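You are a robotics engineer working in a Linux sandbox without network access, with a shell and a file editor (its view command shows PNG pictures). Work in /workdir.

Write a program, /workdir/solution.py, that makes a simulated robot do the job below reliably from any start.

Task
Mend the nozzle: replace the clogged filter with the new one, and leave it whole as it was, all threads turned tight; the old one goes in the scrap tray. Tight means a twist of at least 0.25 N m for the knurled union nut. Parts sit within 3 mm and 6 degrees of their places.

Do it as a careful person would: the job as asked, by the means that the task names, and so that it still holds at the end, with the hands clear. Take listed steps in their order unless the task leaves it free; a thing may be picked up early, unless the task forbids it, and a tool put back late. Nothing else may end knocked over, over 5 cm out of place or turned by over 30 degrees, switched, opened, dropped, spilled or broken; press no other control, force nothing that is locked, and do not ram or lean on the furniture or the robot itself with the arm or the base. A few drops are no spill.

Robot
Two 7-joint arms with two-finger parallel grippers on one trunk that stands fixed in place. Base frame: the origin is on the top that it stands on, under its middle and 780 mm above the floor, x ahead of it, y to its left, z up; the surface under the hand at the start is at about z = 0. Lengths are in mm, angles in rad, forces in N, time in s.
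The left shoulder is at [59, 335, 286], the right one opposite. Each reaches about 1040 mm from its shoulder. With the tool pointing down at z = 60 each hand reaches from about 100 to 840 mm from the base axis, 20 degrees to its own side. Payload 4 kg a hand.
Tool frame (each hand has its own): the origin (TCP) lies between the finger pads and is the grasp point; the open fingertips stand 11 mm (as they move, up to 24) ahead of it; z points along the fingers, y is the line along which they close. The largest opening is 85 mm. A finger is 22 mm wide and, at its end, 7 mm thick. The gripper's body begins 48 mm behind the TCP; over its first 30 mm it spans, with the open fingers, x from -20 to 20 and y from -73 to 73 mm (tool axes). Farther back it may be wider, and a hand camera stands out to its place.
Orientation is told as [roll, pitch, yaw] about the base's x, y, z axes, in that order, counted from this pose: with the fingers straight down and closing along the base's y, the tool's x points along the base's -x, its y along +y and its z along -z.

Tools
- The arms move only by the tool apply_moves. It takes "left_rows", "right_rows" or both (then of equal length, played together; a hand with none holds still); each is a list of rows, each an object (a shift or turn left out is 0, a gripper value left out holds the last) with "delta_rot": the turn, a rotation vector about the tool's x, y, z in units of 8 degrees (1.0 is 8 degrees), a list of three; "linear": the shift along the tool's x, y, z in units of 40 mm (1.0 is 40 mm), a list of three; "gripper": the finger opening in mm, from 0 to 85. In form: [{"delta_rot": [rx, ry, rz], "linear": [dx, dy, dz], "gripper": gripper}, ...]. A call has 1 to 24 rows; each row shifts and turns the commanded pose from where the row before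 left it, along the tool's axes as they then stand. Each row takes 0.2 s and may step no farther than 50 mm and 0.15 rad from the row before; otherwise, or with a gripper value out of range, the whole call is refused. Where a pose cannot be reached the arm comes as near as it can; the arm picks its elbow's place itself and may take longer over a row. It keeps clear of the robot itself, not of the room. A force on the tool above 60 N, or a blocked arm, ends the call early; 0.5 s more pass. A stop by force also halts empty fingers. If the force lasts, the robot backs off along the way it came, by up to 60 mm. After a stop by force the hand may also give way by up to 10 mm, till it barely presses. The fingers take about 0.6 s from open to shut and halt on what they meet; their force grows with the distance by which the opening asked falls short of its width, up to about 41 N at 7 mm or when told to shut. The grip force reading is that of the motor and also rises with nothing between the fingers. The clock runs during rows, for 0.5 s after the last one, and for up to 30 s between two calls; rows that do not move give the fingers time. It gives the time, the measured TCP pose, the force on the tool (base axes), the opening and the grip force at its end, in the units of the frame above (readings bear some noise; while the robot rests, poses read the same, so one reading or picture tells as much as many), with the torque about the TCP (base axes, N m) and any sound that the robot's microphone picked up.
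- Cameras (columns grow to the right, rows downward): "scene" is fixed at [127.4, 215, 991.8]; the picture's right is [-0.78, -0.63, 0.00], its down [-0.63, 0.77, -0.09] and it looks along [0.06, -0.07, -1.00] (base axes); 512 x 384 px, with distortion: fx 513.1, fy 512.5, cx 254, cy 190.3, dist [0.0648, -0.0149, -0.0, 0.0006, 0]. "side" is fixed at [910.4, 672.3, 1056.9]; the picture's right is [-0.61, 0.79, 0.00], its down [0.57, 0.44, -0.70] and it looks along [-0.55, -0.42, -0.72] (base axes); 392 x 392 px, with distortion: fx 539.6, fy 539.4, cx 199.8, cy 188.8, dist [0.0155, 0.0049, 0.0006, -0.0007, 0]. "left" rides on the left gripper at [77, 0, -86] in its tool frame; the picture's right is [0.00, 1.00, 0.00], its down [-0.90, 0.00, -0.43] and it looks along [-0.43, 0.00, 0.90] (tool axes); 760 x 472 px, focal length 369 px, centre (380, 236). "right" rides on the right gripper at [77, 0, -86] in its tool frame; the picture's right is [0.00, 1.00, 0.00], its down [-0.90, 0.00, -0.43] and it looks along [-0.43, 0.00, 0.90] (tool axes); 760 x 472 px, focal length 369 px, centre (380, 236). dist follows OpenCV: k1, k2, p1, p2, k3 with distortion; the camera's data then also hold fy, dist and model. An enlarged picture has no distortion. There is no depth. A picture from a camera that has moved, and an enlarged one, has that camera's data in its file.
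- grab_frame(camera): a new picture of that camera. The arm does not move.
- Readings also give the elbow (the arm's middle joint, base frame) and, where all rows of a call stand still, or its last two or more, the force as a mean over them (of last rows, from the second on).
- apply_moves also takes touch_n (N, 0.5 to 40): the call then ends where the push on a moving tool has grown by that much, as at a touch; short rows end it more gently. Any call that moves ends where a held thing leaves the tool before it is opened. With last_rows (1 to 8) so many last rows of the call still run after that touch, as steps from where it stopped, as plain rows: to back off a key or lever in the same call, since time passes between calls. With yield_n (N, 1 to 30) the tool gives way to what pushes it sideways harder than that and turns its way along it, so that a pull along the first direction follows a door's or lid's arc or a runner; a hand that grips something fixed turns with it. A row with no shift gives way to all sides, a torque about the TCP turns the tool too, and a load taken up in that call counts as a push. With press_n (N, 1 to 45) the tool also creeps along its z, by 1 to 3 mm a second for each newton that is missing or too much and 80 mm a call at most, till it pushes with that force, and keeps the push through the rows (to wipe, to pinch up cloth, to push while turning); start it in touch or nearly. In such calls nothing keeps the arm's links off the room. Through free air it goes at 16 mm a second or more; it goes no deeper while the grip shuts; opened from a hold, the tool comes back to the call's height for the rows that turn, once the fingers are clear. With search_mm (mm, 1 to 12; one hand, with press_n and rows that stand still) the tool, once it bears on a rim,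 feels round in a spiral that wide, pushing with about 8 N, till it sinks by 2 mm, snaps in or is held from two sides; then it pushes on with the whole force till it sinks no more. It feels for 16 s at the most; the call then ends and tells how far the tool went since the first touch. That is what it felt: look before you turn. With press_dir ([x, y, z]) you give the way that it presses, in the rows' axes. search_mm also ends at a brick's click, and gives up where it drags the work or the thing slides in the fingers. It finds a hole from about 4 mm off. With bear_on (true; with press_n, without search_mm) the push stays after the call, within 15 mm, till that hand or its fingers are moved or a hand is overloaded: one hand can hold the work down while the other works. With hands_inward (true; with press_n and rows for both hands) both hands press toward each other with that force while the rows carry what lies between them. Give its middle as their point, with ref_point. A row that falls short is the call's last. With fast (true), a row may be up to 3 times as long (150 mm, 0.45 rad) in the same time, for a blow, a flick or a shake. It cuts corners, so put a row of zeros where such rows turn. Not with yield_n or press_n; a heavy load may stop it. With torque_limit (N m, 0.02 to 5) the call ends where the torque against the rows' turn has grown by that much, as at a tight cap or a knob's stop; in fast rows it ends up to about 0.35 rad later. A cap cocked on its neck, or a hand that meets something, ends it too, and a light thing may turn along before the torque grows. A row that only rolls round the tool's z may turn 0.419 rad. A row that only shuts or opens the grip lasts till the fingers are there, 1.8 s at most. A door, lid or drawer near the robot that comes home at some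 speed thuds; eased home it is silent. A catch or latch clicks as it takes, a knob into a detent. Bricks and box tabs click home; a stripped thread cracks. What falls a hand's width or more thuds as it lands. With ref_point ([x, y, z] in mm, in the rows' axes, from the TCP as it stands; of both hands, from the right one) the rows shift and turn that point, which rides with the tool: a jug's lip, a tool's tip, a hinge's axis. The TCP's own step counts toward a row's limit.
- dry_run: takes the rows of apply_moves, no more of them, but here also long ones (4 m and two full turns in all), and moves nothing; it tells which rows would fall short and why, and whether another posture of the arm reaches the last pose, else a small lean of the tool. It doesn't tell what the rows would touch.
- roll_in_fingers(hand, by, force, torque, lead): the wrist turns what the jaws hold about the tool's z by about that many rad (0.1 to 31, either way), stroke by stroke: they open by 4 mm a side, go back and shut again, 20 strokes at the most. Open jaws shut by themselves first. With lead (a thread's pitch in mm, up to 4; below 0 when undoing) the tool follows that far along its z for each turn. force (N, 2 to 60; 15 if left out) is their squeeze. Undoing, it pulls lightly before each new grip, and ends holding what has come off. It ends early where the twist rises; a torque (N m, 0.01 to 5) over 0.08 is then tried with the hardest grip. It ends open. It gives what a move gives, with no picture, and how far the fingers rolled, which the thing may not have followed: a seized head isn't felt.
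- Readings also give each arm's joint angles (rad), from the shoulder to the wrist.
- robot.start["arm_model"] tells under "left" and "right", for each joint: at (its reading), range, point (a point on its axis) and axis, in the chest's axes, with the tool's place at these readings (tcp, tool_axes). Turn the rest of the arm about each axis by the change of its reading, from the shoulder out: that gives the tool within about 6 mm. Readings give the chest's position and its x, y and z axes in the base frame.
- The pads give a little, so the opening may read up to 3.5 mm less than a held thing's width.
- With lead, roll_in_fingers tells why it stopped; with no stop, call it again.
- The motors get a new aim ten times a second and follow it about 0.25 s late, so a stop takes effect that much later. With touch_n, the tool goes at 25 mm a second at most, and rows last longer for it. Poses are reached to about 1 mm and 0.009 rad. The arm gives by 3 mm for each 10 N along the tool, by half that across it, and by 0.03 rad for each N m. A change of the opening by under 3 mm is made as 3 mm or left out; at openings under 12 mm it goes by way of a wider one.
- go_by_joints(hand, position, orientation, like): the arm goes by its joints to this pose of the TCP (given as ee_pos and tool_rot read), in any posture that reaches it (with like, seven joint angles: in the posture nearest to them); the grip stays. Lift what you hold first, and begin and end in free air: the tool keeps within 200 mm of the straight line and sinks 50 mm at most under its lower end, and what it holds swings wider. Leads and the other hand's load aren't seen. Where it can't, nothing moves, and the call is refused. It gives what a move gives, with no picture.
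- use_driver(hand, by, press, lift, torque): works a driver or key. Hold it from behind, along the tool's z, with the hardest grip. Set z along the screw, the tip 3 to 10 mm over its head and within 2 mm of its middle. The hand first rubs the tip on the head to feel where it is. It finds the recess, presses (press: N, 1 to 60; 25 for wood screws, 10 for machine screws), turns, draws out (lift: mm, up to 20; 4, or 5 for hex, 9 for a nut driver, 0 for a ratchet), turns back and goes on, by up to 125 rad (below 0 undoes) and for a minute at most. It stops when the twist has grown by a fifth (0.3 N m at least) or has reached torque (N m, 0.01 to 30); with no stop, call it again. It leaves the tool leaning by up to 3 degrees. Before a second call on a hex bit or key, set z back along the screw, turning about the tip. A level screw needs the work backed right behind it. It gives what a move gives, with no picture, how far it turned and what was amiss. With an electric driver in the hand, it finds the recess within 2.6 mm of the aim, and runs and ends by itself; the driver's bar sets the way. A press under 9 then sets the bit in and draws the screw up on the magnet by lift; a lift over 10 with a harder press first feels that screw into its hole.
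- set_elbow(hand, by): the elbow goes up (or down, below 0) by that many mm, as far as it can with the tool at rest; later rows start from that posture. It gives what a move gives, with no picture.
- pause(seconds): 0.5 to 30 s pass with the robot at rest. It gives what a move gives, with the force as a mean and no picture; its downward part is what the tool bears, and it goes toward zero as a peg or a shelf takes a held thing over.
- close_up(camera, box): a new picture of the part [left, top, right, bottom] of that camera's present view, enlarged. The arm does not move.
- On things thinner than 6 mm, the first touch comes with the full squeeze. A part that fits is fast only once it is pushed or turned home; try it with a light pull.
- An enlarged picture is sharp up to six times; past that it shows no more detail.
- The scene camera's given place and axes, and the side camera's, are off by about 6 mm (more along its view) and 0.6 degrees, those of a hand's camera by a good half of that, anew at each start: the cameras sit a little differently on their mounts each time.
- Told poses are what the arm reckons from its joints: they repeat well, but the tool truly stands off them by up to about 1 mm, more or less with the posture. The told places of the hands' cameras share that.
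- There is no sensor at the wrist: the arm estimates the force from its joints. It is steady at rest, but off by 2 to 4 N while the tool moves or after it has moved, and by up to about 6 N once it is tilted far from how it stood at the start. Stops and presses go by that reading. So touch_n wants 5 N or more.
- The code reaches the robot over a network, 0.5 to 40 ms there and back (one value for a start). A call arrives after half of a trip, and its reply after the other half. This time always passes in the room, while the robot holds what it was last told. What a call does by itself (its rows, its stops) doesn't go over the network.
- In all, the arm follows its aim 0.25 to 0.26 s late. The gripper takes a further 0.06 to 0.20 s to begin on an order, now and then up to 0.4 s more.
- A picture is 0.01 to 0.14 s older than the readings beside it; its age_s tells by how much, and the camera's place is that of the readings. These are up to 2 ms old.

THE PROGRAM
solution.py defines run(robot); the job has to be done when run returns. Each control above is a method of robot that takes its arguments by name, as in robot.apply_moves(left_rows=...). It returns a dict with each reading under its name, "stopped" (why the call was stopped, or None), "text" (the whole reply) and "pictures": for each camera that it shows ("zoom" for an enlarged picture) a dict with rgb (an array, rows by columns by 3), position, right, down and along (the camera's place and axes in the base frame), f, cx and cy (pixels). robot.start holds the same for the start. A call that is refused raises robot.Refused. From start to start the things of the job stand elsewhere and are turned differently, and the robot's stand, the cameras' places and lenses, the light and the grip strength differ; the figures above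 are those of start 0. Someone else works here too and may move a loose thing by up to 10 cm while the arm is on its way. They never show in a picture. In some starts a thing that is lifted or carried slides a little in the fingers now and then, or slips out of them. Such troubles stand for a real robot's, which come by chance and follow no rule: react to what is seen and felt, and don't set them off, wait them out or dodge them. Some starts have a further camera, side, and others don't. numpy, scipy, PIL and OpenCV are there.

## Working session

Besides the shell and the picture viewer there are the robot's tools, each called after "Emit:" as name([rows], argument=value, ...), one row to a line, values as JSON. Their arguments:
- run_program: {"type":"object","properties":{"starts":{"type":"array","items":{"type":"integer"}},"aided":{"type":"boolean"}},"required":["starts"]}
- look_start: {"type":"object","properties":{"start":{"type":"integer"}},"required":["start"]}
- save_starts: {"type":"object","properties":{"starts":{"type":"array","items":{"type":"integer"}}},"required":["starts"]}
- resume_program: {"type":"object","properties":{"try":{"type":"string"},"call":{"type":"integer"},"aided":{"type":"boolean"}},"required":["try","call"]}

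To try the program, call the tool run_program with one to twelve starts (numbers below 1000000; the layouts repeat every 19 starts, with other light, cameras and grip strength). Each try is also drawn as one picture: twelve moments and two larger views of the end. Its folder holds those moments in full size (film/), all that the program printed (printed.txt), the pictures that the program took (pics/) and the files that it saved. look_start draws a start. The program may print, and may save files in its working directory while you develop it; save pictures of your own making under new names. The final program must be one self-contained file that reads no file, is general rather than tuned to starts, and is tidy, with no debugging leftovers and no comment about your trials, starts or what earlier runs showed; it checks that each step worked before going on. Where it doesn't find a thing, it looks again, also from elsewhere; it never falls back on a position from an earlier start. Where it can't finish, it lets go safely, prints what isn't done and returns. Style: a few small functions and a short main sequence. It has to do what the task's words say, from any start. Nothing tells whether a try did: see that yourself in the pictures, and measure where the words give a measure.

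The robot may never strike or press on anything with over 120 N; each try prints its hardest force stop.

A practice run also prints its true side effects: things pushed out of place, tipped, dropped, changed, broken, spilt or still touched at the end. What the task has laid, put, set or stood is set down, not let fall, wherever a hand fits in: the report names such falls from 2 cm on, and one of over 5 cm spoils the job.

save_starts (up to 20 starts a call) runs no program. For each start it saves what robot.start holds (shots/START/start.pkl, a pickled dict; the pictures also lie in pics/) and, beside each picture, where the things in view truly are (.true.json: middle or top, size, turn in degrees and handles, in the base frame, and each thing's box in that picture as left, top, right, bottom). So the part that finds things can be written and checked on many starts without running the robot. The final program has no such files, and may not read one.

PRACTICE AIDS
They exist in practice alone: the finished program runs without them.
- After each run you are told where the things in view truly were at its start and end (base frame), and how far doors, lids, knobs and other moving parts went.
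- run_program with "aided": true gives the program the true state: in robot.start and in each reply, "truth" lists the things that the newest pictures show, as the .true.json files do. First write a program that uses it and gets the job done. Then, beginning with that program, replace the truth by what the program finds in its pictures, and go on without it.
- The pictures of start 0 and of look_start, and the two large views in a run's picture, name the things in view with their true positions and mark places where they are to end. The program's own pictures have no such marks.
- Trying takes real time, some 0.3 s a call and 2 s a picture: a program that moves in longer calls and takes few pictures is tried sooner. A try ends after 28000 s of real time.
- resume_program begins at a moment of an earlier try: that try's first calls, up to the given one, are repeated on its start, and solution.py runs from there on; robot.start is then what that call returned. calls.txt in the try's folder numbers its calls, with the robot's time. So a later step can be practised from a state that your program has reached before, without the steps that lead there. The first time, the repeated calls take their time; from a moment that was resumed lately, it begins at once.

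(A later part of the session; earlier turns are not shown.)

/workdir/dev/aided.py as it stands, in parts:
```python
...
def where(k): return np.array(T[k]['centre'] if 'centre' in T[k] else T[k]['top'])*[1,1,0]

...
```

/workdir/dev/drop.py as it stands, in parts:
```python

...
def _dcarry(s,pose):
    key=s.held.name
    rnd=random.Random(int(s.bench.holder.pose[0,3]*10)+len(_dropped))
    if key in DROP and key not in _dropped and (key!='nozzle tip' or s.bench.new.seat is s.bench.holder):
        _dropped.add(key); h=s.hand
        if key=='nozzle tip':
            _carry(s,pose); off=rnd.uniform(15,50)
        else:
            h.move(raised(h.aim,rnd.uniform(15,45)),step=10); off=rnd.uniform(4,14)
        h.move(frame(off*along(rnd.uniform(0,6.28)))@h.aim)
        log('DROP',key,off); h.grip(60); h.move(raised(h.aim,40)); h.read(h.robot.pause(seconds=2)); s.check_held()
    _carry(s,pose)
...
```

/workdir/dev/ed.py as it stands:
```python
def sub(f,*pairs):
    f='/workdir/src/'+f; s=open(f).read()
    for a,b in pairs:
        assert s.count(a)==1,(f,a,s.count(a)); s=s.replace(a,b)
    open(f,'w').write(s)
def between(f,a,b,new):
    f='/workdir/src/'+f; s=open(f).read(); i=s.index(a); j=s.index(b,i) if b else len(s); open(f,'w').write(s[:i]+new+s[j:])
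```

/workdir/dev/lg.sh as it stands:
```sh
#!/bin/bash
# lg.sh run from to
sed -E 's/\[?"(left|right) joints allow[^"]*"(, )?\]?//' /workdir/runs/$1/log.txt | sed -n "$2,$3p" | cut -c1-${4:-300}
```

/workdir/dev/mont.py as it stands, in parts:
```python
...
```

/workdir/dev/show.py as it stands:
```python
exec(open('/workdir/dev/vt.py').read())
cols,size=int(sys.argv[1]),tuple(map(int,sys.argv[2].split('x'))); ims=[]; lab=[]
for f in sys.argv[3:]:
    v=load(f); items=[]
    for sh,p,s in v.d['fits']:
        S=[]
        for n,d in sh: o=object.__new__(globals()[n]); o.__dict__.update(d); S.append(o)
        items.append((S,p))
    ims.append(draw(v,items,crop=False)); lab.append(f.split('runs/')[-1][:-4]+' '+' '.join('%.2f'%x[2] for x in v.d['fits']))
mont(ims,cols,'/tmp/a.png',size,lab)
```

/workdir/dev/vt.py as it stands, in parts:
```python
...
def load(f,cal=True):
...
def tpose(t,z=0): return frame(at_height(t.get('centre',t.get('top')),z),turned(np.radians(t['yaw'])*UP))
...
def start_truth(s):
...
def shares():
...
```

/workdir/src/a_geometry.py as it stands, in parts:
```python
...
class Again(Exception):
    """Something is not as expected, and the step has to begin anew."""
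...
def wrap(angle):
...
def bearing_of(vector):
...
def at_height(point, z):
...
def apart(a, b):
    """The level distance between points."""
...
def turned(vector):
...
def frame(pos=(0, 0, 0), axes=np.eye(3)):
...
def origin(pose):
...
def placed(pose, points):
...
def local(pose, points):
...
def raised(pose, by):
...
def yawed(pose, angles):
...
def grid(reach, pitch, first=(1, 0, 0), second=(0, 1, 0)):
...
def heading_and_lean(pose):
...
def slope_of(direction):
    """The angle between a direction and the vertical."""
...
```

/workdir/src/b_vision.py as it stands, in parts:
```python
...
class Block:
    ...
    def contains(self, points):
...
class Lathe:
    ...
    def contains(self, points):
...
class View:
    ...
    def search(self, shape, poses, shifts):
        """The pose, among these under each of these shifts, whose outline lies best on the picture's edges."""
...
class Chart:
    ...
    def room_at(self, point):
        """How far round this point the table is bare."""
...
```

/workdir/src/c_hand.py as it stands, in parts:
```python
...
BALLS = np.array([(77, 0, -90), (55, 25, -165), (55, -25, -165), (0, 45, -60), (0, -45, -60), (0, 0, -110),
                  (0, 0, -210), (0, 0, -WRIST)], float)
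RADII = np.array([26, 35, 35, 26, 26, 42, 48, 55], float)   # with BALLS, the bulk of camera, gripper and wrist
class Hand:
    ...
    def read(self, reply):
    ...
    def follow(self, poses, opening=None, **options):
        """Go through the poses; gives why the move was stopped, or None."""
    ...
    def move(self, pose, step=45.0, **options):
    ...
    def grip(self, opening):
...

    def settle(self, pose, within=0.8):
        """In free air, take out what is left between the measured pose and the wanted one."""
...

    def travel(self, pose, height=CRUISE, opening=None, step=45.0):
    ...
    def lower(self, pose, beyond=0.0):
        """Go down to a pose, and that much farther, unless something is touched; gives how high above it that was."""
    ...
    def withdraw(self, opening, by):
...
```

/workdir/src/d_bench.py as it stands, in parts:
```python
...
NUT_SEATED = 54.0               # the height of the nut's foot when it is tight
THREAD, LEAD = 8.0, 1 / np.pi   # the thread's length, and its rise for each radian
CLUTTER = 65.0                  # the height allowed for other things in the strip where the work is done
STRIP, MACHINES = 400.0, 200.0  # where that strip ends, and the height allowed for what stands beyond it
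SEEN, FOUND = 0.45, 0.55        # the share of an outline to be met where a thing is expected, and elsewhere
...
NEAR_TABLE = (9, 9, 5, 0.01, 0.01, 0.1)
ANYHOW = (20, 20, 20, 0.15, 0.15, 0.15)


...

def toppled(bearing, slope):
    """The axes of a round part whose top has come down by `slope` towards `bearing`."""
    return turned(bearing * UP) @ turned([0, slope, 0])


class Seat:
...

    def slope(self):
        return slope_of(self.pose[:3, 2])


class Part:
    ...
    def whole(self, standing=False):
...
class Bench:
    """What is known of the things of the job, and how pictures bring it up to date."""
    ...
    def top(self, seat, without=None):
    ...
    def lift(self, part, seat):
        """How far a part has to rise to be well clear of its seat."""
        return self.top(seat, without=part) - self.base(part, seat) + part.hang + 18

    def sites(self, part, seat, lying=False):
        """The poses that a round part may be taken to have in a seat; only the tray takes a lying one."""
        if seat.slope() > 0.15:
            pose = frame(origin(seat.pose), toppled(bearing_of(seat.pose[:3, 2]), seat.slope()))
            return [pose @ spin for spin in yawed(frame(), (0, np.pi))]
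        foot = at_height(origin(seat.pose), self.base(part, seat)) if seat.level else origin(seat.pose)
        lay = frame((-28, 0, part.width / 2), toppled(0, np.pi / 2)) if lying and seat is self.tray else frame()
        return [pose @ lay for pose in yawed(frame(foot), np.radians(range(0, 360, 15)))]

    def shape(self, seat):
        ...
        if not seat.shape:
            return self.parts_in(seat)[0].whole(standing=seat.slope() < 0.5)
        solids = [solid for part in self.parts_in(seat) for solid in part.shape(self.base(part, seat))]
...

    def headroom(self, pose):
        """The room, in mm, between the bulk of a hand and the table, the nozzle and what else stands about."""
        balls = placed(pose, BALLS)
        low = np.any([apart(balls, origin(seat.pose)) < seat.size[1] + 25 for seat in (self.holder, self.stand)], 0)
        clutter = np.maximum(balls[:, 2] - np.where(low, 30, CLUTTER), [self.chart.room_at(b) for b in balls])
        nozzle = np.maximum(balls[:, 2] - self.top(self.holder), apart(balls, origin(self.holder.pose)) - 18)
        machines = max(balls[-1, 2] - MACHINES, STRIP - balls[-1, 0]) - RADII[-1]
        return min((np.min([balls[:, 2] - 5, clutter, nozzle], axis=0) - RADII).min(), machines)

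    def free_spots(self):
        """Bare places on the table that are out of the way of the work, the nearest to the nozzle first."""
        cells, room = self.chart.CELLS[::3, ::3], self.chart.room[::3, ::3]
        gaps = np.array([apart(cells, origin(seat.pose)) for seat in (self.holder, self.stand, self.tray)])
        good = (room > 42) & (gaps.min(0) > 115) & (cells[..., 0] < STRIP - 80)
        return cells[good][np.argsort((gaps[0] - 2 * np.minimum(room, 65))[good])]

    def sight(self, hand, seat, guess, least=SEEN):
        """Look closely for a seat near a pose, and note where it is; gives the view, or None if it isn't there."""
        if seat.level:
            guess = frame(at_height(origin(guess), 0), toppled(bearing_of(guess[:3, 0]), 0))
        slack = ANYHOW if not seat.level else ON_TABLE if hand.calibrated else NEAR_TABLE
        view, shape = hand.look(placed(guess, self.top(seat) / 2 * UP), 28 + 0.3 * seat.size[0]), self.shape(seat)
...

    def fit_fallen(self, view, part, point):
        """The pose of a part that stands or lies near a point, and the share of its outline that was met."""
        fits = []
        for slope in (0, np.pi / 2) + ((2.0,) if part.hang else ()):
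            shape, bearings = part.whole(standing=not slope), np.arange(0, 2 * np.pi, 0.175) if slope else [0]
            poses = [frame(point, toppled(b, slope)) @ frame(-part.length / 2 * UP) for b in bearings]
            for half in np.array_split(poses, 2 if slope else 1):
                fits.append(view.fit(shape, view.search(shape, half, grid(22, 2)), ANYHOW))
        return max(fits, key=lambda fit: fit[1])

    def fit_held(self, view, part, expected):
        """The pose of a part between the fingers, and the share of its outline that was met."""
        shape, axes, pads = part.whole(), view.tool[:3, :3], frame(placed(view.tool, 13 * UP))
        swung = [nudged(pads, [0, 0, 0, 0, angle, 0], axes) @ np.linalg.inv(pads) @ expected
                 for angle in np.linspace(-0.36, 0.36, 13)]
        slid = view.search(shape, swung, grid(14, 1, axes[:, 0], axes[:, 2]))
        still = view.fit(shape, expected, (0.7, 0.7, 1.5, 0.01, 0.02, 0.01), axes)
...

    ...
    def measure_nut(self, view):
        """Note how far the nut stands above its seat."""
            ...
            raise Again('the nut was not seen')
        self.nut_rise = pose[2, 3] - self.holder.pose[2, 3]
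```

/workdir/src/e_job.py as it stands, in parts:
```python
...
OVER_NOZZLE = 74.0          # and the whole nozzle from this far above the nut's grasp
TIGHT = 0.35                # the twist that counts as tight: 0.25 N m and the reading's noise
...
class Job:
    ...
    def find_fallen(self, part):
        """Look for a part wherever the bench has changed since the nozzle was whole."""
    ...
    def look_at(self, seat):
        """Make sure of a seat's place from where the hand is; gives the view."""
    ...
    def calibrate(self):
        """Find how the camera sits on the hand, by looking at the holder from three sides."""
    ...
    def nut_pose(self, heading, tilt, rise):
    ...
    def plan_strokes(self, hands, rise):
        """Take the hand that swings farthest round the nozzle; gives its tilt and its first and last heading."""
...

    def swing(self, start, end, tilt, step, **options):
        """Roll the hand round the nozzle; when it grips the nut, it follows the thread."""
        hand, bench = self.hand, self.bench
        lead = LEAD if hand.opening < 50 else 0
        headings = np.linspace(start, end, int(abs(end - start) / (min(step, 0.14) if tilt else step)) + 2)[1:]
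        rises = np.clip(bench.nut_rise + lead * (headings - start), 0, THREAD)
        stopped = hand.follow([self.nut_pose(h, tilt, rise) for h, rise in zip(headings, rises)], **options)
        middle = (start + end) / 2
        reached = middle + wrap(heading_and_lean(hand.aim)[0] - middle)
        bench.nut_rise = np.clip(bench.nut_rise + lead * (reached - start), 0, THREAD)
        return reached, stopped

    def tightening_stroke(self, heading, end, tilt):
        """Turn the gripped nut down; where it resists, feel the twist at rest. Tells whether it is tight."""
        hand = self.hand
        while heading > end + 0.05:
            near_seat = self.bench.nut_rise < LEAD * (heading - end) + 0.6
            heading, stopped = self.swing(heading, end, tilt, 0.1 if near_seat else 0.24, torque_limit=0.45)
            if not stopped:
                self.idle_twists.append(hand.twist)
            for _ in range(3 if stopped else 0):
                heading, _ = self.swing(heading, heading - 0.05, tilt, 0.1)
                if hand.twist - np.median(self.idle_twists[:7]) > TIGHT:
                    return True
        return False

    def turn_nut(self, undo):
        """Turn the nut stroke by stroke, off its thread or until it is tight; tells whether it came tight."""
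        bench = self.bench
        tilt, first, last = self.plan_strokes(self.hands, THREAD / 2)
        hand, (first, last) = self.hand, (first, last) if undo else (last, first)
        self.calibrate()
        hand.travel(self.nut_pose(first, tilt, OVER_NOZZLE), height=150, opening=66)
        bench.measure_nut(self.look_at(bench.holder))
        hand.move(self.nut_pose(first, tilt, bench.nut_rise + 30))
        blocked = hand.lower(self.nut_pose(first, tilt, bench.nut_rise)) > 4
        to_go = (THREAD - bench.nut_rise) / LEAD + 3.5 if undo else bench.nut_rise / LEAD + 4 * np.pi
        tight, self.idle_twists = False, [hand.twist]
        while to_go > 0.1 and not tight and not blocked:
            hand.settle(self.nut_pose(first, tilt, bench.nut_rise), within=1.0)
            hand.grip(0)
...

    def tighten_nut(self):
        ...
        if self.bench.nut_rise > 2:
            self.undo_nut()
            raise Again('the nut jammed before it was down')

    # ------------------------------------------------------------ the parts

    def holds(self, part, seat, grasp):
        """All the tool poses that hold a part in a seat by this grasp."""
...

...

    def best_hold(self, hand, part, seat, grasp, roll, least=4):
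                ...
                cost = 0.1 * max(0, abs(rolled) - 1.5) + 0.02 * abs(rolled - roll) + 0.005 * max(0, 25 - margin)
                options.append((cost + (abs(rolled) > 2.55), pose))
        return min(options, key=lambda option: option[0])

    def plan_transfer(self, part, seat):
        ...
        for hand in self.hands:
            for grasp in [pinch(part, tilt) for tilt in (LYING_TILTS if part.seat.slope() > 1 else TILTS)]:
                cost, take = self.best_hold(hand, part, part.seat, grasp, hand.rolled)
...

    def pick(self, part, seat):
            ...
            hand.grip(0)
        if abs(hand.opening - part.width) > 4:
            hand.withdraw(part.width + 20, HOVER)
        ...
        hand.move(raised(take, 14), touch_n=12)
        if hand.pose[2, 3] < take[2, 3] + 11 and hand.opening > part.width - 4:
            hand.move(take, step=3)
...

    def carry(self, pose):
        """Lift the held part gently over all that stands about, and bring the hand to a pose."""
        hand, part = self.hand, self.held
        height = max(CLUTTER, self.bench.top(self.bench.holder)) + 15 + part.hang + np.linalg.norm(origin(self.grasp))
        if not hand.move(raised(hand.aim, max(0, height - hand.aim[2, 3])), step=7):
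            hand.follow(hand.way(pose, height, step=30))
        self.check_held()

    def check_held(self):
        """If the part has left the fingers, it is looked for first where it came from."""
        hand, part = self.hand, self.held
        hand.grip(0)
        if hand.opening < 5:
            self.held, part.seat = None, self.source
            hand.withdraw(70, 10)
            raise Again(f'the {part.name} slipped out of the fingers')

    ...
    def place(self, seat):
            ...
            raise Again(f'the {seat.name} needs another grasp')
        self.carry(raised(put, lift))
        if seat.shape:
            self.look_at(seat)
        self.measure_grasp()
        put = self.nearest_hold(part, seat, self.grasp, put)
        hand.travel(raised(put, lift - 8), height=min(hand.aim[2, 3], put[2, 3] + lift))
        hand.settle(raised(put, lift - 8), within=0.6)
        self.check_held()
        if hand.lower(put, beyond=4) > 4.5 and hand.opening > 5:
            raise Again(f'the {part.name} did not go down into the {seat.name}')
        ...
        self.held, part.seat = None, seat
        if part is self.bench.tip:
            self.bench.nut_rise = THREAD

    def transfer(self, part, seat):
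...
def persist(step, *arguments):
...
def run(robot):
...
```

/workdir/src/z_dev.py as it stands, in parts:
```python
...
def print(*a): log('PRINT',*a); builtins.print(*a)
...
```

```bash
cd /workdir && ls runs/012_start{4,6,7,9,16}/v*fallen.pkl | tr '\n' ' '; grep -n "tray \[" runs/012_start16/log.txt | cut -c1-260; python dev/show.py 4 380x380 runs/012_start4/v16_find_fallen.pkl runs/012_start6/v19_find_fallen.pkl runs/012_start4/v14_sight.pkl runs/012_start5/v21_sight.pkl $(ls runs/012_start9/v*fallen.pkl | head -1) $(ls runs/012_start16/v*fallen.pkl | head -2 | tail -1) $(ls runs/012_start7/v*fallen.pkl | head -1) $(ls runs/012_start7/v*fallen.pkl | tail -3 | head -1)
```

```text
runs/012_start16/v16_find_fallen.pkl runs/012_start16/v17_find_fallen.pkl runs/012_start16/v18_find_fallen.pkl runs/012_start16/v19_find_fallen.pkl runs/012_start16/v20_find_fallen.pkl runs/012_start16/v21_find_fallen.pkl runs/012_start4/v16_find_fallen.pkl runs/012_start4/v17_find_fallen.pkl runs/012_start4/v18_find_fallen.pkl runs/012_start4/v22_find_fallen.pkl runs/012_start4/v23_find_fallen.pkl runs/012_start6/v19_find_fallen.pkl runs/012_start6/v20_find_fallen.pkl runs/012_start7/v24_find_fallen.pkl runs/012_start7/v25_find_fallen.pkl runs/012_start7/v26_find_fallen.pkl runs/012_start7/v34_find_fallen.pkl runs/012_start7/v35_find_fallen.pkl runs/012_start7/v36_find_fallen.pkl runs/012_start7/v37_find_fallen.pkl runs/012_start7/v38_find_fallen.pkl runs/012_start7/v39_find_fallen.pkl runs/012_start9/v17_find_fallen.pkl runs/012_start9/v18_find_fallen.pkl runs/012_start9/v19_find_fallen.pkl 19:  t16.4 l p[300.7  28.7 152.1] h-2.90 l0.005 o85.3 F[0.8, 0.8, -0.3] Tz-0.04 q3 -2.611 q7 2.339  tray [293, 177, 14] y-89 t0; stand [202, 180, 7] y-88 t0
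120:  t158.8 l p[314.5  29.5 135.7] h-2.36 l0.003 o59.5 F[-0.4, 2.3, 0.3] Tz-0.13 q3 -2.297 q7 2.065 ['heard: thud'] old [221, 89, 8] y-108 t90; tray [298, 200, 14] y-98 t0
```

View /tmp/a.png

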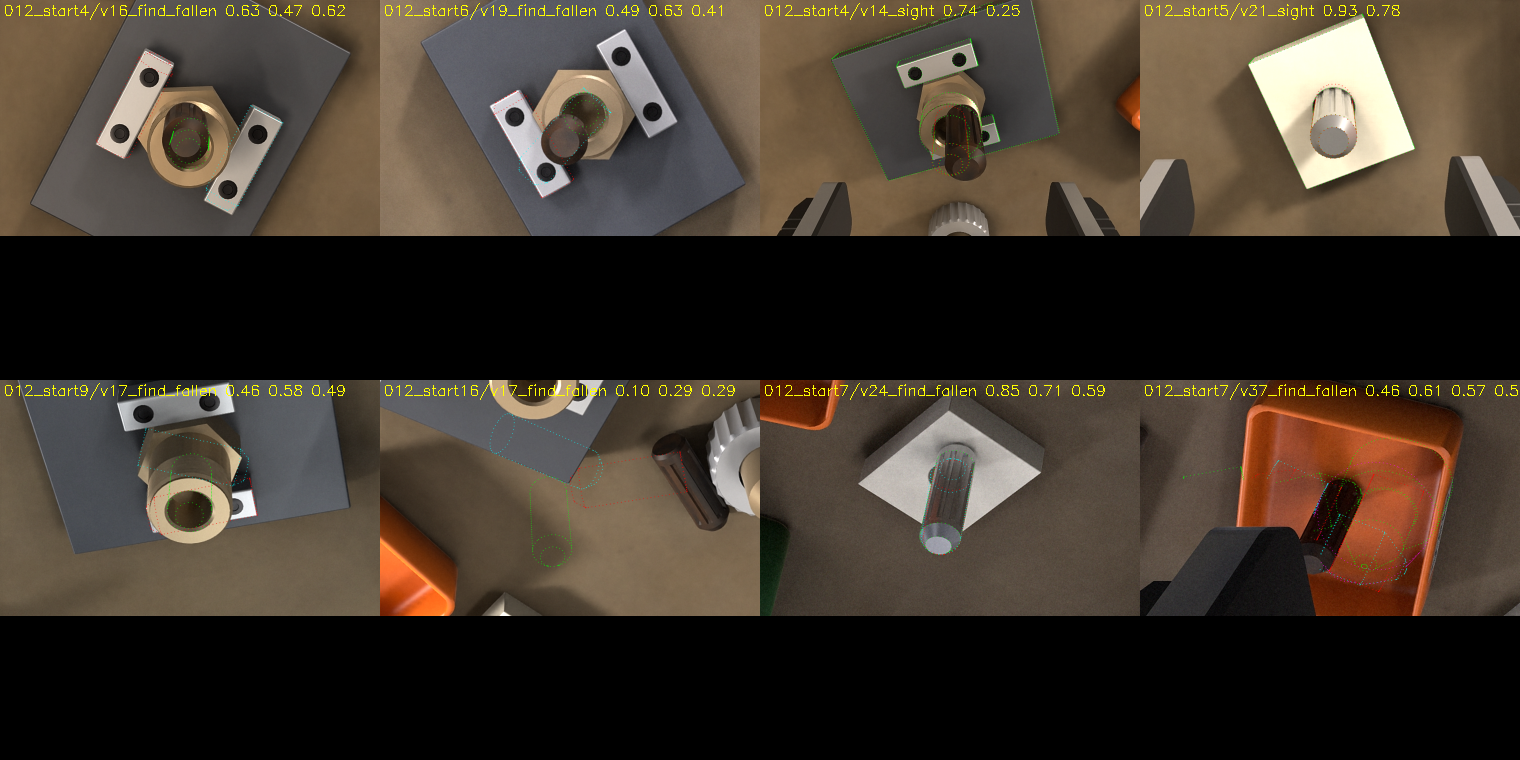

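```bash
cd /workdir && grep -l "held thing left" runs/0{08,09,10,11}*/{log,printed}.txt 2>/dev/null; for f in $(grep -l "held thing left" runs/0{08,09,10,11}*/log.txt); do echo $f; grep -B2 "held thing left" $f | cut -c1-330; done
```

```text
runs/010_start1/log.txt
runs/010_start10/log.txt
runs/010_start12/log.txt
runs/011_start8/log.txt
runs/010_start1/log.txt
  t164.7 l p[251.  410.   79.8] h0.27 l0.171 o15.9 F[ 0.9 -0.7 -0.8] Tz-0.11 q3 0.415 q7 0.372  new [248, 409, 27] y-103 t2
  PIC new_held new [248, 410, 27] y-103 t1
  t165.3 l p[251.  410.2  92.4] h0.27 l0.169 o0.0 F[ 0.4 -0.2 -1.1] Tz-0.06 q3 0.438 q7 0.34 ['stopped in row 1 (left hand): the held thing left the tool; the commanded pose is now the measured one'] new [248, 410, 27] y-103 t0
runs/010_start10/log.txt
  t122.1 l p[296.8 431.6  92.9] h1.57 l0.002 o15.9 F[ 0.9 -0.1  1.7] Tz0.09 q3 -0.84 q7 -1.874  
  t123.2 l p[296.8 431.7 106.6] h1.57 l0.002 o15.9 F[ 0.2  0.2 -0.4] Tz-0.08 q3 -0.92 q7 -1.827  old [297, 432, 85] y-68 t0
  t124.2 l p[296.7 431.4 122.7] h1.57 l0.002 o0.0 F[-0.2  0.1 -1.1] Tz-0.15 q3 -0.984 q7 -1.754 ['stopped in row 2 (left hand): the held thing left the tool; the commanded pose is now the measured one'] old [298, 432, 71] y-68 t0
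runs/010_start12/log.txt
  t114.1 l p[205.6 -66.9 108.7] h0.27 l0.002 o24.0 F[ 0.  -1.2 -0.4] Tz0.09 q3 -0.538 q7 -1.869  tip [206, -68, 93] y-136 t0
  t115.2 l p[206.2 -67.1 122.9] h0.27 l0.000 o24.0 F[ 0.6 -3.  -5.2] Tz-0.18 q3 -0.552 q7 -1.85  tip [206, -68, 107] y-136 t0; nut [206, -68, 79] y5 t0
  t116.2 l p[205.4 -66.9 159.5] h0.27 l0.002 o0.0 F[-0.6 -1.8 -1.8] Tz-0.28 q3 -0.581 q7 -1.806 ['stopped in row 3 (left hand): the held thing left the tool; the commanded pose is now the measured one'] tip [206, -68, 93] y-136 t0; nut [206, -67, 73] y4 t0
runs/011_start8/log.txt
  t217.9 l p[ 223.  -115.1   70.7] h0.26 l0.003 o23.1 F[0.9, -0.9, -2.7] Tz-0.17 q3 -0.703 q7 -2.033  
>> place ['nozzle holder'] 
  t219.6 l p[175.6 -67.9 166.9] h0.11 l0.009 o0.0 F[2.4, -0.7, 1.4] Tz-0.17 q3 -0.894 q7 -1.908 ['heard: thud', 'stopped in row 7 (left hand): the held thing left the tool; the commanded pose is now the measured one'] tip [218, -112, 29] y-59 t0; nut [217, -112, 11] y179 t0
```

```bash
cd /workdir && grep -h "fit_held" runs/013_start*/log.txt | awk '{printf "%s ", $5} END{print ""}'; grep -B1 -A1 "fit_held" runs/013_start29/log.txt | grep -v "^--" | cut -c1-150; python dev/show.py 4 380x300 runs/013_start29/v*measure_grasp.pkl
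```

```text
0.71 0.71 0.95 0.95 0.89 0.90 0.70 0.70 0.69 0.70 0.94 0.95 0.89 0.89 0.60 0.60 0.64 0.65 0.81 0.83 0.87 0.87 0.68 0.68 0.69 0.69 0.78 0.88 0.91 0.92 0.63 0.63 0.70 0.70 0.90 0.92 0.86 0.87 0.68 0.68 0.66 0.66 0.84 0.90 0.88 0.87 0.65 0.66 0.65 0.65 0.91 0.92 0.90 0.92 0.67 0.68 0.65 0.65 0.87 0.90 0.90 0.90 0.26 0.61 0.72 0.72 0.91 0.92 0.93 0.93 0.69 0.68 
  PIC v11_measure_grasp.pkl
  FIT fit_held n3 share 0.65 at [135.33 715.11  26.67] yaw 149.8 tilt 0.6 moved [-0.48 -0.11 -0.13]
  FIT fit_held n3 share 0.65 at [135.31 715.12  26.69] yaw 149.8 tilt 0.6 moved [-0.5  -0.09  0.88]
  t135.0 l p[136.3 715.5  65.1] h2.61 l0.004 o23.5 F[-1.4, 0.4, -5.8] Tz-0.2 q3 -0.632 q7 -1.841 ["left joints allow a turn about the tool's z of: [5.
  PIC v15_measure_grasp.pkl
  FIT fit_held n1 share 0.87 at [359.55 598.03  45.85] yaw 119.7 tilt 0.5 moved [ 0.26 -0.52 -0.45]
  FIT fit_held n1 share 0.90 at [359.88 597.37  44.78] yaw 119.7 tilt 0.2 moved [ 0.09 -0.31 -0.53]
  t159.4 l p[357.9 596.9  83.6] h2.09 l0.005 o15.5 F[-1.3, -0.5, -1.9] Tz-0.17 q3 -0.737 q7 -1.965 ["left joints allow a turn about the tool's z of: [
  PIC v19_measure_grasp.pkl
  FIT fit_held n1 share 0.90 at [297.71 432.13  82.23] yaw 105.3 tilt 0.1 moved [ 0.17 -0.46  0.33]
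  FIT fit_held n1 share 0.90 at [297.77 431.78  81.76] yaw 105.3 tilt 0.1 moved [-0.03  0.16 -0.14]
  t183.1 l p[298.1 432.8 118.7] h1.83 l0.010 o15.5 F[-0.4, 0.9, -1.3] Tz-0.12 q3 -0.958 q7 -2.005 ["left joints allow a turn about the tool's z of: [6
  PIC v23_measure_grasp.pkl
  FIT fit_held n3 share 0.26 at [297.88 431.69 125.57] yaw 105.2 tilt 1.0 moved [ 0.1  -0.58  2.97]
  FIT fit_held n3 share 0.61 at [297.87 431.45 107.  ] yaw 105.2 tilt 0.5 moved [ 0.37 -1.77 -5.66]
  t209.5 l p[298.1 431.2 176.7] h1.83 l0.016 o23.5 F[-0.3, -0.2, -4.2] Tz-0.17 q3 -1.176 q7 -1.808 ["left joints allow a turn about the tool's z of: [
```

View /tmp/a.png

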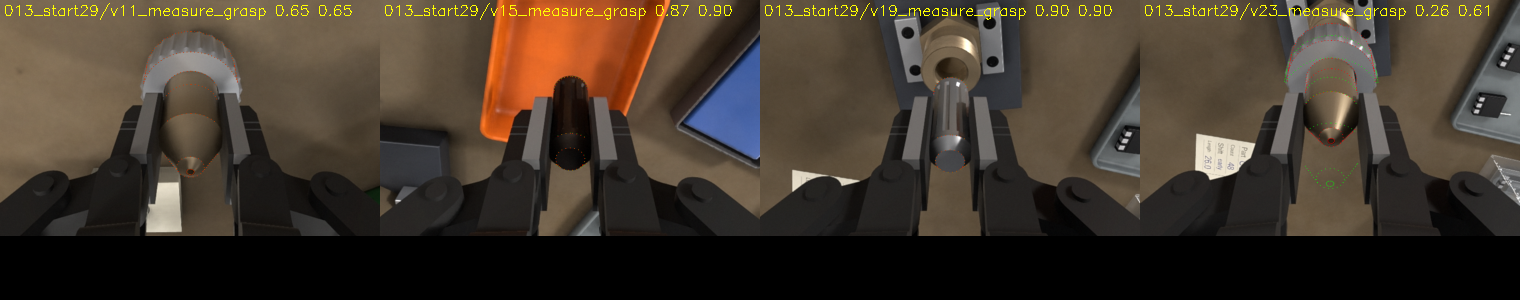

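```bash
cd /workdir && n=$(grep -n "v23_measure" runs/013_start29/log.txt | cut -d: -f1); dev/lg.sh 013_start29 $((n-10)) $((n+14)) 250
```

```text
  t198.3 l p[135.5 716.7  47.5] h2.88 l0.004 o44.8 F[-2.8, -0.1, -0.5] Tz0.08 q3 -0.51 q7 -2.047  
  t199.4 l p[135.7 716.4  47.6] h2.88 l0.003 o23.5 F[-2.3, -0.8, -0.8] Tz-0.1 q3 -0.506 q7 -2.049  tip [136, 716, 29] y23 t0
  t200.5 l p[136.4 716.6  61.8] h2.88 l0.005 o23.5 F[-1.6, 1.7, -4.3] Tz-0.15 q3 -0.529 q7 -2.025  tip [136, 717, 29] y26 t1
>> place ['nozzle holder'] 
  t204.0 l p[136.3 716.1 166.6] h2.88 l0.005 o23.5 F[0.7, 0.8, -4.9] Tz-0.04 q3 -0.693 q7 -1.869  tip [136, 716, 134] y26 t1; nut [137, 716, 106] y-70 t1
  t207.1 l p[298.1 432.  169.4] h1.83 l0.003 o23.5 F[-0.1, -0.6, -3.9] Tz-0.12 q3 -1.161 q7 -1.82  tip [298, 432, 136] y-34 t1; nut [298, 432, 108] y-130 t1
>> check_held [] 
  t207.8 l p[297.9 432.2 169.3] h1.84 l0.003 o23.5 F[-0.1, -0.6, -3.9] Tz-0.11 q3 -1.161 q7 -1.822  
  PIC v22_sight.pkl
  FIT sight n10 share 0.55 at [297.79 432.07   0.27] yaw 112.7 tilt 0.0 moved [0.28 0.07 0.27]
  PIC v23_measure_grasp.pkl
  FIT fit_held n3 share 0.26 at [297.88 431.69 125.57] yaw 105.2 tilt 1.0 moved [ 0.1  -0.58  2.97]
  FIT fit_held n3 share 0.61 at [297.87 431.45 107.  ] yaw 105.2 tilt 0.5 moved [ 0.37 -1.77 -5.66]
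  t209.5 l p[298.1 431.2 176.7] h1.83 l0.016 o23.5 F[-0.3, -0.2, -4.2] Tz-0.17 q3 -1.176 q7 -1.808  tip [298, 432, 144] y-34 t1; nut [298, 432, 116] y-130 t1
  t210.2 l p[297.8 432.8 176.2] h1.84 l0.009 o23.5 F[-0.2, -0.9, -3.3] Tz-0.09 q3 -1.183 q7 -1.787  tip [298, 434, 143] y-34 t1; nut [298, 433, 115] y-129 t1
>> check_held [] 
  t211.0 l p[297.6 432.8 176.2] h1.83 l0.009 o23.5 F[-0.4, -0.9, -2.8] Tz-0.11 q3 -1.183 q7 -1.785  tip [298, 433, 143] y-34 t1
  t213.9 l p[298.  432.5 126.2] h1.83 l0.008 o23.5 F[-2.1, -0.1, -1.8] Tz0.03 q3 -0.979 q7 -1.993 'stopped in row 2 (left hand): the force on the tool changed by as much as was asked; the commanded pose now li'] tip [298, 433, 93] y-34 t1; nut [298, 
  t214.8 l p[298.  432.5 126.3] h1.83 l0.010 o40.5 F[-2.0, -0.1, -0.6] Tz-0.03 q3 -0.979 q7 -1.993  tip [298, 433, 93] y-34 t0
  t215.6 l p[297.4 432.9 170.5] h1.83 l0.011 o40.5 F[-0.1, -1.0, -1.2] Tz-0.22 q3 -1.129 q7 -1.78  
  t216.7 l p[297.5 432.9 170.4] h1.83 l0.011 o70.5 F[-0.2, -1.1, -1.4] Tz-0.14 q3 -1.127 q7 -1.78  
  PIC v24_sight.pkl
  FIT sight n13 share 0.70 at [297.67 432.01  -0.13] yaw 112.7 tilt 0.1 moved [-0.12 -0.06 -0.13]
  FIT shows_seated n1 share 0.62 at [297.72 432.24  -0.14] yaw 112.7 tilt 0.1 moved [ 0.06  0.23 -0.01]
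>> turn_nut [] {'undo': False}
```

```bash
cd /workdir && n=$(grep -n "^DROP nozzle" runs/012_start7/log.txt | cut -d: -f1); dev/lg.sh 012_start7 $((n-1)) $((n+3)) 250; dev/lg.sh 012_start7 $n 999 | grep -E "PIC|share 0.[6-9]" | cut -c1-130; python dev/show.py 3 500x330 runs/012_start7/v3[345]*.pkl
```

```text
  t281.7 r p[276.6  -3.6 169.4] h2.36 l0.008 o23.7 F[-1.2, -0.3, -2.5] Tz-0.07 q3 -0.028 q7 1.358  tip [276, -3, 150] y-113 t0; nut [276, -3, 122] y-173 t0
DROP nozzle tip 49.48038889950252
  t282.8 r p[275.6  -3.4 169.5] h2.36 l0.007 o60.0 F[-1.8, 0.6, -0.2] Tz-0.1 q3 -0.028 q7 1.354 ['heard: thud'] tip [319, -57, 18] y-159 t123; nut [315, -49, 24] y-116 t130
  t283.6 r p[276.1  -3.5 210. ] h2.36 l0.006 o60.0 F[-0.5, 0.6, 1.3] Tz-0.09 q3 -0.037 q7 1.354  
  t286.1 r p[275.9  -3.4 209.6] h2.36 l0.009 o60.0 F[-0.7, 0.5, 1.1] Tz0.07 q3 -0.037 q7 1.354  
  PIC v32_sight.pkl
  PIC v33_overlook.pkl
  PIC v34_find_fallen.pkl
  PIC v35_find_fallen.pkl
  PIC v36_find_fallen.pkl
  PIC v37_find_fallen.pkl
  FIT fit_fallen n3 share 0.61 at [333.38 182.78  12.2 ] yaw -178.8 tilt 90.4 moved [-0.12 -1.22  0.2 ]
  PIC v38_find_fallen.pkl
  PIC v39_find_fallen.pkl
```

View /tmp/a.png

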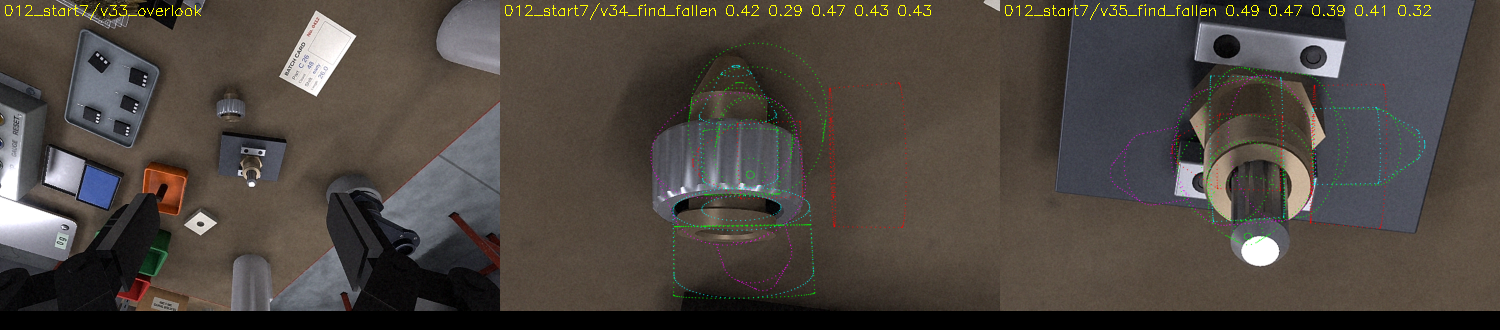

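```bash
cd /workdir && cp -r src src_013 && cat > /tmp/e.py <<'EOF'
exec(open('/workdir/dev/ed.py').read())
sub('d_bench.py',
("ANYHOW = (20, 20, 20, 0.15, 0.15, 0.15)\n","FALLEN = (9, 9, 1, 0.04, 0.04, 0.1)\n"),
("STRIP, MACHINES =","CLEAR = 28.0                # a carried part passes this far over things, since it may slide down in the fingers\nSTRIP, MACHINES ="),
("+ part.hang + 18","+ part.hang + CLEAR"),
("""        if seat.slope() > 0.15:
            pose = frame(origin(seat.pose), toppled(bearing_of(seat.pose[:3, 2]), seat.slope()))
            return [pose @ spin for spin in yawed(frame(), (0, np.pi))]
""","""        if seat.lying():
            return [frame(origin(seat.pose), toppled(bearing_of(seat.pose[:3, 2])))]
"""),
("toppled(0, np.pi / 2)) if lying","toppled(0)) if lying"),
("whole(standing=seat.slope() < 0.5)","whole(standing=True)"),
("toppled(bearing_of(guess[:3, 0]), 0))","turned(bearing_of(guess[:3, 0]) * UP))"),
("slack = ANYHOW if","slack = FALLEN if"),
("""    def slope(self):
        return slope_of(self.pose[:3, 2])
""","""    def lying(self):
        return slope_of(self.pose[:3, 2]) > 1
"""),
('''def toppled(bearing, slope):
    """The axes of a round part whose top has come down by `slope` towards `bearing`."""
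    return turned(bearing * UP) @ turned([0, slope, 0])
''','''def toppled(bearing):
    """The axes of a round part that lies with its top towards `bearing`."""
    return turned(bearing * UP) @ turned([0, np.pi / 2, 0])
'''),
("grid(14, 1, axes[:, 0], axes[:, 2]))","grid(16, 1, axes[:, 0], axes[:, 2]) + 7 * axes[:, 2])"),
)
between('d_bench.py','    def headroom(self','    def free_spots','''    def headroom(self, pose):
        """The room, in mm, between the bulk of a hand and the table, the nozzle and the machines."""
        balls = placed(pose, BALLS)
        nozzle = np.maximum(balls[:, 2] - self.top(self.holder), apart(balls, origin(self.holder.pose)) - 18)
        machines = max(balls[-1, 2] - MACHINES, STRIP - balls[-1, 0]) - RADII[-1]
        return min((np.minimum(balls[:, 2] - 5, nozzle) - RADII).min(), machines)

    def crowding(self, pose):
        """How far, in mm, the bulk of a hand comes into the room allowed for other things."""
        balls = placed(pose, BALLS)
        low = np.any([apart(balls, origin(seat.pose)) < seat.size[1] + 25 for seat in (self.holder, self.stand)], 0)
        room = np.maximum(balls[:, 2] - np.where(low, 30, CLUTTER), [self.chart.room_at(b) for b in balls])
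        return max(0, (RADII - room).max())

    def ground(self, point):
        """The height of what a fallen part rests on at this place: the table, a plate, a clamp or the nozzle's rim."""
        foot = at_height(point, -2) + grid(5, 5)
        return max((level for level in (15, 28, self.holder.rim) for seat in (self.holder, self.stand)
                    for solid in seat.shape if solid.contains(local(seat.pose, foot + level * UP)).any()), default=0)

''')
between('d_bench.py','    def fit_fallen(self','    def fit_held','''    def fit_fallen(self, view, part, point):
        """The pose of a part that stands or lies where a view shows a point, and the share of its outline met."""
        fits, shape, ray = [(None, 0)], part.whole(standing=True), point - origin(view.camera)
        postures = [(level, part.length / 2, [np.eye(3)]) for level in (0, 15, self.holder.rim)]
        postures += [(level, part.width / 2, [toppled(way + b) for b in np.arange(0, np.pi, 0.175)])
                     for level in (0, 15) for way in (0, np.pi) if part is not self.tip]
        for level, rise, turns in postures:
            middle = point + ray * (level + rise - point[2]) / ray[2]
            poses = [frame(middle, axes) @ frame(-part.length / 2 * UP) for axes in turns]
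            pose, share = view.fit(shape, view.search(shape, poses, grid(24, 2)), FALLEN)
            if self.ground(placed(pose, part.length / 2 * UP)) == level:
                fits.append((pose, share))
        return max(fits, key=lambda fit: fit[1])

''')
between('e_job.py','    def swing(self','    # ------------------------------------------------------------ the parts','''    def swing(self, start, end, tilt, step, **options):
        """Roll the hand round the nozzle; when it grips the nut, it follows the thread."""
        hand, bench = self.hand, self.bench
        lead = LEAD if hand.holds(NUT_WIDTH) else 0
        headings = np.linspace(start, end, int(abs(end - start) / (min(step, 0.14) if tilt else step)) + 2)
        rises = np.clip(bench.nut_rise + lead * (headings - start), 0, THREAD)
        poses = [self.nut_pose(h, tilt, rise) for h, rise in zip(headings, rises)]
        stopped = hand.follow(poses[1:] if np.allclose(poses[0], hand.aim, atol=1e-3) else poses, **options)
        middle = (start + end) / 2
        reached = middle + wrap(heading_and_lean(hand.aim)[0] - middle)
        bench.nut_rise = np.clip(bench.nut_rise + lead * (reached - start), 0, THREAD)
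        return reached, stopped

    def stroke(self, heading, end, tilt, idle_twists):
        """Turn the gripped nut; where it resists, feel the twist at rest. Tells whether it stands fast."""
        hand, bench, way = self.hand, self.bench, np.sign(end - heading)
        while way * (end - heading) > 0.05:
            if not hand.holds(NUT_WIDTH):
                raise Again('the fingers have no hold on the nut')
            step = 0.1 if bench.nut_rise + LEAD * (end - heading) < 0.6 else 0.24
            limit = 2.0 if way > 0 and bench.nut_rise < THREAD / 2 else 0.45
            heading, stopped = self.swing(heading, end, tilt, step, torque_limit=limit)
            if not stopped:
                idle_twists.append(hand.twist)
            for _ in range(3 if stopped else 0):
                heading, _ = self.swing(heading, heading + 0.05 * way, tilt, 0.1)
                if way * (np.median(idle_twists[:7]) - hand.twist) > TIGHT:
                    return True
        return False

    def strokes(self, angle, first, last, tilt):
        """Grip, turn, let go and swing back until the nut has gone this far; tells whether it stood fast before."""
        hand, idle_twists, end = self.hand, [self.hand.twist], first
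        for done in np.arange(0, angle - 0.1, abs(last - first)):
            if end != first:
                hand.grip(58)
                self.swing(end, first, tilt, 0.4)
            hand.settle(self.nut_pose(first, tilt, self.bench.nut_rise), within=1.0)
            hand.grip(0)
            end = first + np.clip(last - first, done - angle, angle - done)
            if self.stroke(first, end, tilt, idle_twists):
                return True
        return False

    def turn_nut(self, by):
        """Turn the nut up its thread, or down if `by` is below 0; tells whether it came to stand fast."""
        bench = self.bench
        tilt, *ends = self.plan_strokes(self.hands, THREAD / 2)
        hand, (first, last) = self.hand, sorted(ends, reverse=by < 0)
        self.calibrate()
        hand.travel(self.nut_pose(first, tilt, OVER_NOZZLE), height=150, opening=66)
        bench.measure_nut(self.look_at(bench.holder))
        hand.move(self.nut_pose(first, tilt, bench.nut_rise + 30))
        try:
            if hand.lower(self.nut_pose(first, tilt, bench.nut_rise)) > 4:
                raise Again('the fingers did not get round the nut')
            fast = self.strokes(abs(by), first, last, tilt)
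        finally:
            hand.withdraw(66, OVER_NOZZLE - bench.nut_rise)
        bench.measure_nut(self.look_at(bench.holder))
        return fast

    def undo_nut(self):
        """A nut that has caught on the start of its thread comes off only after it was turned on a little."""
        if self.bench.nut_rise > THREAD - 2.5:
            self.turn_nut(-2.0)
        if self.turn_nut((THREAD - self.bench.nut_rise) / LEAD + 3.5) or self.bench.nut_rise < THREAD - 2.5:
            raise Again('the nut is still on its thread')

    def tighten_nut(self):
        if not self.turn_nut(-self.bench.nut_rise / LEAD - 4 * np.pi):
            raise Again('the nut did not come tight')
        if self.bench.nut_rise > 2:
            self.turn_nut((THREAD - self.bench.nut_rise) / LEAD + 3.5)
            raise Again('the nut jammed before it was down')

''')
sub('c_hand.py',("    def settle(self",'''    def holds(self, width):
        return abs(self.opening - width) < 4

    def settle(self'''))
sub('d_bench.py',("THREAD, LEAD =","NUT_WIDTH = 45.0\nTHREAD, LEAD ="),
 ("self.nut_rise = pose[2, 3] - self.holder.pose[2, 3]","self.nut_rise = float(np.clip(pose[2, 3] - self.holder.pose[2, 3], 0, THREAD))"))
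sub('e_job.py',
("sorted(ends, reverse=by < 0)","ends if by > 0 else ends[::-1]"),
("options.append((cost + (abs(rolled) > 2.55), pose))","options.append((cost + (abs(rolled) > 2.55) + 0.2 * self.bench.crowding(pose), pose))"),
("if part.seat.slope() > 1 else","if part.seat.lying() else"),
("if abs(hand.opening - part.width) > 4:","if not hand.holds(part.width):"),
("and hand.opening > part.width - 4:","and hand.holds(part.width):"),
("                self.undo_nut()\n            raise","                persist(self.undo_nut)\n            raise"),
("self.bench.top(self.bench.holder)) + 15 + part.hang","self.bench.top(self.bench.holder)) + CLEAR + part.hang"),
("""            hand.follow(hand.way(pose, height, step=30))
        self.check_held()

    def check_held(self):
        \"\"\"If the part has left the fingers, it is looked for first where it came from.\"\"\"
""","""            hand.follow(hand.way(pose, height, step=30))

    def check_held(self, seat):
        \"\"\"If the part has left the fingers on its way to a seat, it is looked for first at the nearer end.\"\"\"
"""),
("            self.held, part.seat = None, self.source\n            hand.withdraw(70, 10)",
 "            self.held, part.seat = None, min(self.source, seat, key=lambda s: apart(origin(s.pose), origin(hand.pose)))\n            hand.withdraw(70, 10)"),
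("        self.carry(raised(put, lift))\n","        self.carry(raised(put, lift))\n        self.check_held(seat)\n"),
("""        hand.travel(raised(put, lift - 8), height=min(hand.aim[2, 3], put[2, 3] + lift))
        hand.settle(raised(put, lift - 8), within=0.6)
        self.check_held()
""","""        poised = raised(put, lift - CLEAR + 10)
        hand.travel(poised, height=min(hand.aim[2, 3], put[2, 3] + lift))
        hand.settle(poised, within=0.6)
        self.check_held(seat)
"""),
("""        if part is self.bench.tip:
            self.bench.nut_rise = THREAD
""",""),
)
EOF
python /tmp/e.py; sed -i 's/s.check_held()/s.check_held(s.source)/' dev/drop.py; grep -n "def holds" src/*.py; sed -n '/def find_fallen/,/def calibrate/p' src/e_job.py
```

```text
src/c_hand.py:123:    def holds(self, width):
src/e_job.py:209:    def holds(self, part, seat, grasp):
    def find_fallen(self, part):
        """Look for a part wherever the bench has changed since the nozzle was whole."""
        bench, (hand, chart), last = self.bench, self.undisturbed, origin(part.seat.pose)
        twin = {bench.old: bench.new, bench.new: bench.old}.get(part)
        for hand, point in [(hand, origin(bench.holder.pose))] + [(hand, last) for hand in self.hands]:
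            self.use(hand)
            places = bench.chart.changes(chart) if self.overlook(point) else []
            places = [p for p in places if not twin or apart(p, origin(twin.seat.pose)) > twin.seat.size[0] / 2]
            fits = [bench.fit_fallen(hand.look(p, 50), part, p) for p in sorted(places, key=lambda p: apart(p, last))[:6]]
            pose, share = max(fits, key=lambda fit: fit[1], default=(None, 0))
            if share > FOUND:
                part.seat = Seat('place where it fell', pose=pose, level=False)
                return
        raise Failed(f'the {part.name} was not found')

    def look_at(self, seat):
        """Make sure of a seat's place from where the hand is; gives the view."""
        before, thing = origin(seat.pose), seat if seat.shape else self.bench.parts_in(seat)[0]
        view = self.bench.sight(self.hand, seat, seat.pose)
        if view is None:
            (self.find if seat.shape else self.find_fallen)(thing)
        if view is None or apart(before, origin(seat.pose)) > (14 if self.hand.calibrated else 25):
            raise Again(f'the {thing.name} was not where it had been')
        return view

    def check_seated(self, part):
        seat = part.seat
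        if not self.bench.shows_seated(self.look_at(seat), part):
            self.find_fallen(part)
            raise Again(f'the {part.name} was not in the {seat.name}')

    def calibrate(self):
```

```bash
cd /workdir && sed -i 's/hand.holds(/hand.grips(/g' src/e_job.py && sed -i 's/    def holds(self, width)/    def grips(self, width)/' src/c_hand.py && cat > dev/drop.py <<'EOF'

# development only: let parts fall on purpose, to practise finding them again
import random
_carry=Job.carry; _dropped=set()
def _dcarry(s,pose):
    key=s.held.name
    rnd=random.Random(int(s.bench.holder.pose[0,3]*1000)+len(_dropped))
    if key in DROP and key not in _dropped:
        _dropped.add(key); h=s.hand
        d=(origin(pose)-origin(h.aim))*[1,1,0]; off=rnd.choice([rnd.uniform(5,25),rnd.uniform(25,110)])
        _carry(s,frame(d/np.linalg.norm(d)*off+(139-h.aim[2,3])*UP)@h.aim)
        log('DROP',key,off); h.grip(40); h.read(h.robot.pause(seconds=1)); return
    _carry(s,pose)
Job.carry=_dcarry
EOF
cat src/*.py dev/drop.py > solution.py; echo "DROP={'clogged filter','new filter'}" >> solution.py; python -c "import ast;ast.parse(open('solution.py').read())"
cat > /tmp/t.py <<'EOF'
exec(open('/workdir/dev/vt.py').read())
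import re
for run,part in(('012_start4','old'),('012_start6','old'),('012_start9','old'),('012_start16','old'),('012_start7','new')):
    T=start_truth(run.split('start')[1]); b=Bench(); b.holder.pose=tpose(T['nozzle holder']); b.stand.pose=tpose(T['filter stand'])
    for f in sorted(glob.glob(f'/workdir/runs/{run}/v*find_fallen.pkl'))[:3 if run!='012_start16' else 6]:
        v=load(f); c=v.camera; d=c[:3,:3]@np.r_[(v.size/2-v.centre)/v.focal,1]; p=origin(c)+d*(12-c[2,3])/d[2]
        t=time.time(); pose,sh=b.fit_fallen(v,getattr(b,part),p)
        print(f[14:30],'%.2f'%sh,None if pose is None else (placed(pose,23*UP),round(slope_of(pose[:3,2]),1)),shares(),'%.1fs'%(time.time()-t))
EOF
python /tmp/t.py
```

```text
Traceback (most recent call last):
  File "/tmp/t.py", line 4, in <module>
    T=start_truth(run.split('start')[1]); b=Bench(); b.holder.pose=tpose(T['nozzle holder']); b.stand.pose=tpose(T['filter stand'])
                                                                                                                 ~^^^^^^^^^^^^^^^^
KeyError: 'filter stand'
```

```bash
cd /workdir && sed -i "s/T\['filter stand'\]/T['new filter']/" /tmp/t.py && python /tmp/t.py
```

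```text
012_start4/v16_f 0.91 (array([194.87, 199.47,  86.96]), np.float64(0.0)) [0.6, 0.58, 0.91, 0.51, 0.65, 0.43, 0.53] 0.8s
012_start4/v17_f 0.46 (array([253.76,  87.61,  23.01]), np.float64(0.0)) [0.46, 0.46, 0.4, 0.38, 0.35, 0.37, 0.35] 0.8s
012_start4/v18_f 0.41 (array([261.56,  90.28,  23.04]), np.float64(0.0)) [0.41, 0.43, 0.36, 0.31, 0.29, 0.37, 0.37] 0.8s
012_start6/v19_f 0.89 (array([248.94, 260.86,  86.9 ]), np.float64(0.0)) [0.7, 0.63, 0.89, 0.59, 0.59, 0.43, 0.54] 0.7s
012_start6/v20_f 0.43 (array([287.57, 136.73,  23.04]), np.float64(0.0)) [0.43, 0.4, 0.4, 0.33, 0.32, 0.36, 0.39] 0.8s
012_start9/v17_f 0.43 (array([173.81,  61.95,  22.71]), np.float64(1.6)) [0.29, 0.35, 0.49, 0.55, 0.43, 0.51, 0.43] 0.8s
012_start9/v18_f 0.46 (array([249.06, -61.57,  23.08]), np.float64(0.0)) [0.46, 0.43, 0.39, 0.43, 0.38, 0.33, 0.6] 0.8s
012_start9/v19_f 0.44 (array([249.07, -62.06,  23.06]), np.float64(0.0)) [0.44, 0.47, 0.4, 0.35, 0.32, 0.33, 0.38] 0.8s
012_start16/v16_ 0.00 None [0.38, 0.4, 0.45, 0.49, 0.48, 0.43, 0.43] 0.8s
012_start16/v17_ 0.50 (array([269.76,  57.23,  22.94]), np.float64(1.6)) [0.1, 0.09, 0.2, 0.24, 0.2, 0.5, 0.26] 0.8s
012_start16/v18_ 0.50 (array([307.83, 149.07,   8.13]), np.float64(1.6)) [0.2, 0.23, 0.25, 0.5, 0.41, 0.43, 0.47] 0.8s
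012_start16/v19_ 0.84 (array([208.6 ,  51.51,   7.56]), np.float64(1.6)) [0.38, 0.42, 0.44, 0.84, 0.7, 0.74, 0.57] 0.8s
012_start16/v20_ 0.34 (array([201.45,  -2.94,   7.3 ]), np.float64(1.6)) [0.34, 0.34, 0.4, 0.34, 0.28, 0.36, 0.34] 0.8s
012_start16/v21_ 0.50 (array([256.01, 191.08,   8.35]), np.float64(1.6)) [0.33, 0.31, 0.33, 0.43, 0.5, 0.4, 0.56] 0.8s
012_start7/v24_f 0.83 (array([246.72, 219.2 ,  37.92]), np.float64(0.0)) [0.78, 0.83, 0.37, 0.7, 0.53, 0.69, 0.54] 1.1s
012_start7/v25_f 0.00 None [0.39, 0.43, 0.5, 0.5, 0.63, 0.5, 0.51] 0.8s
012_start7/v26_f 0.53 (array([293.3, -70.1,  23.1]), np.float64(0.0)) [0.53, 0.54, 0.49, 0.48, 0.38, 0.43, 0.39] 0.8s
```

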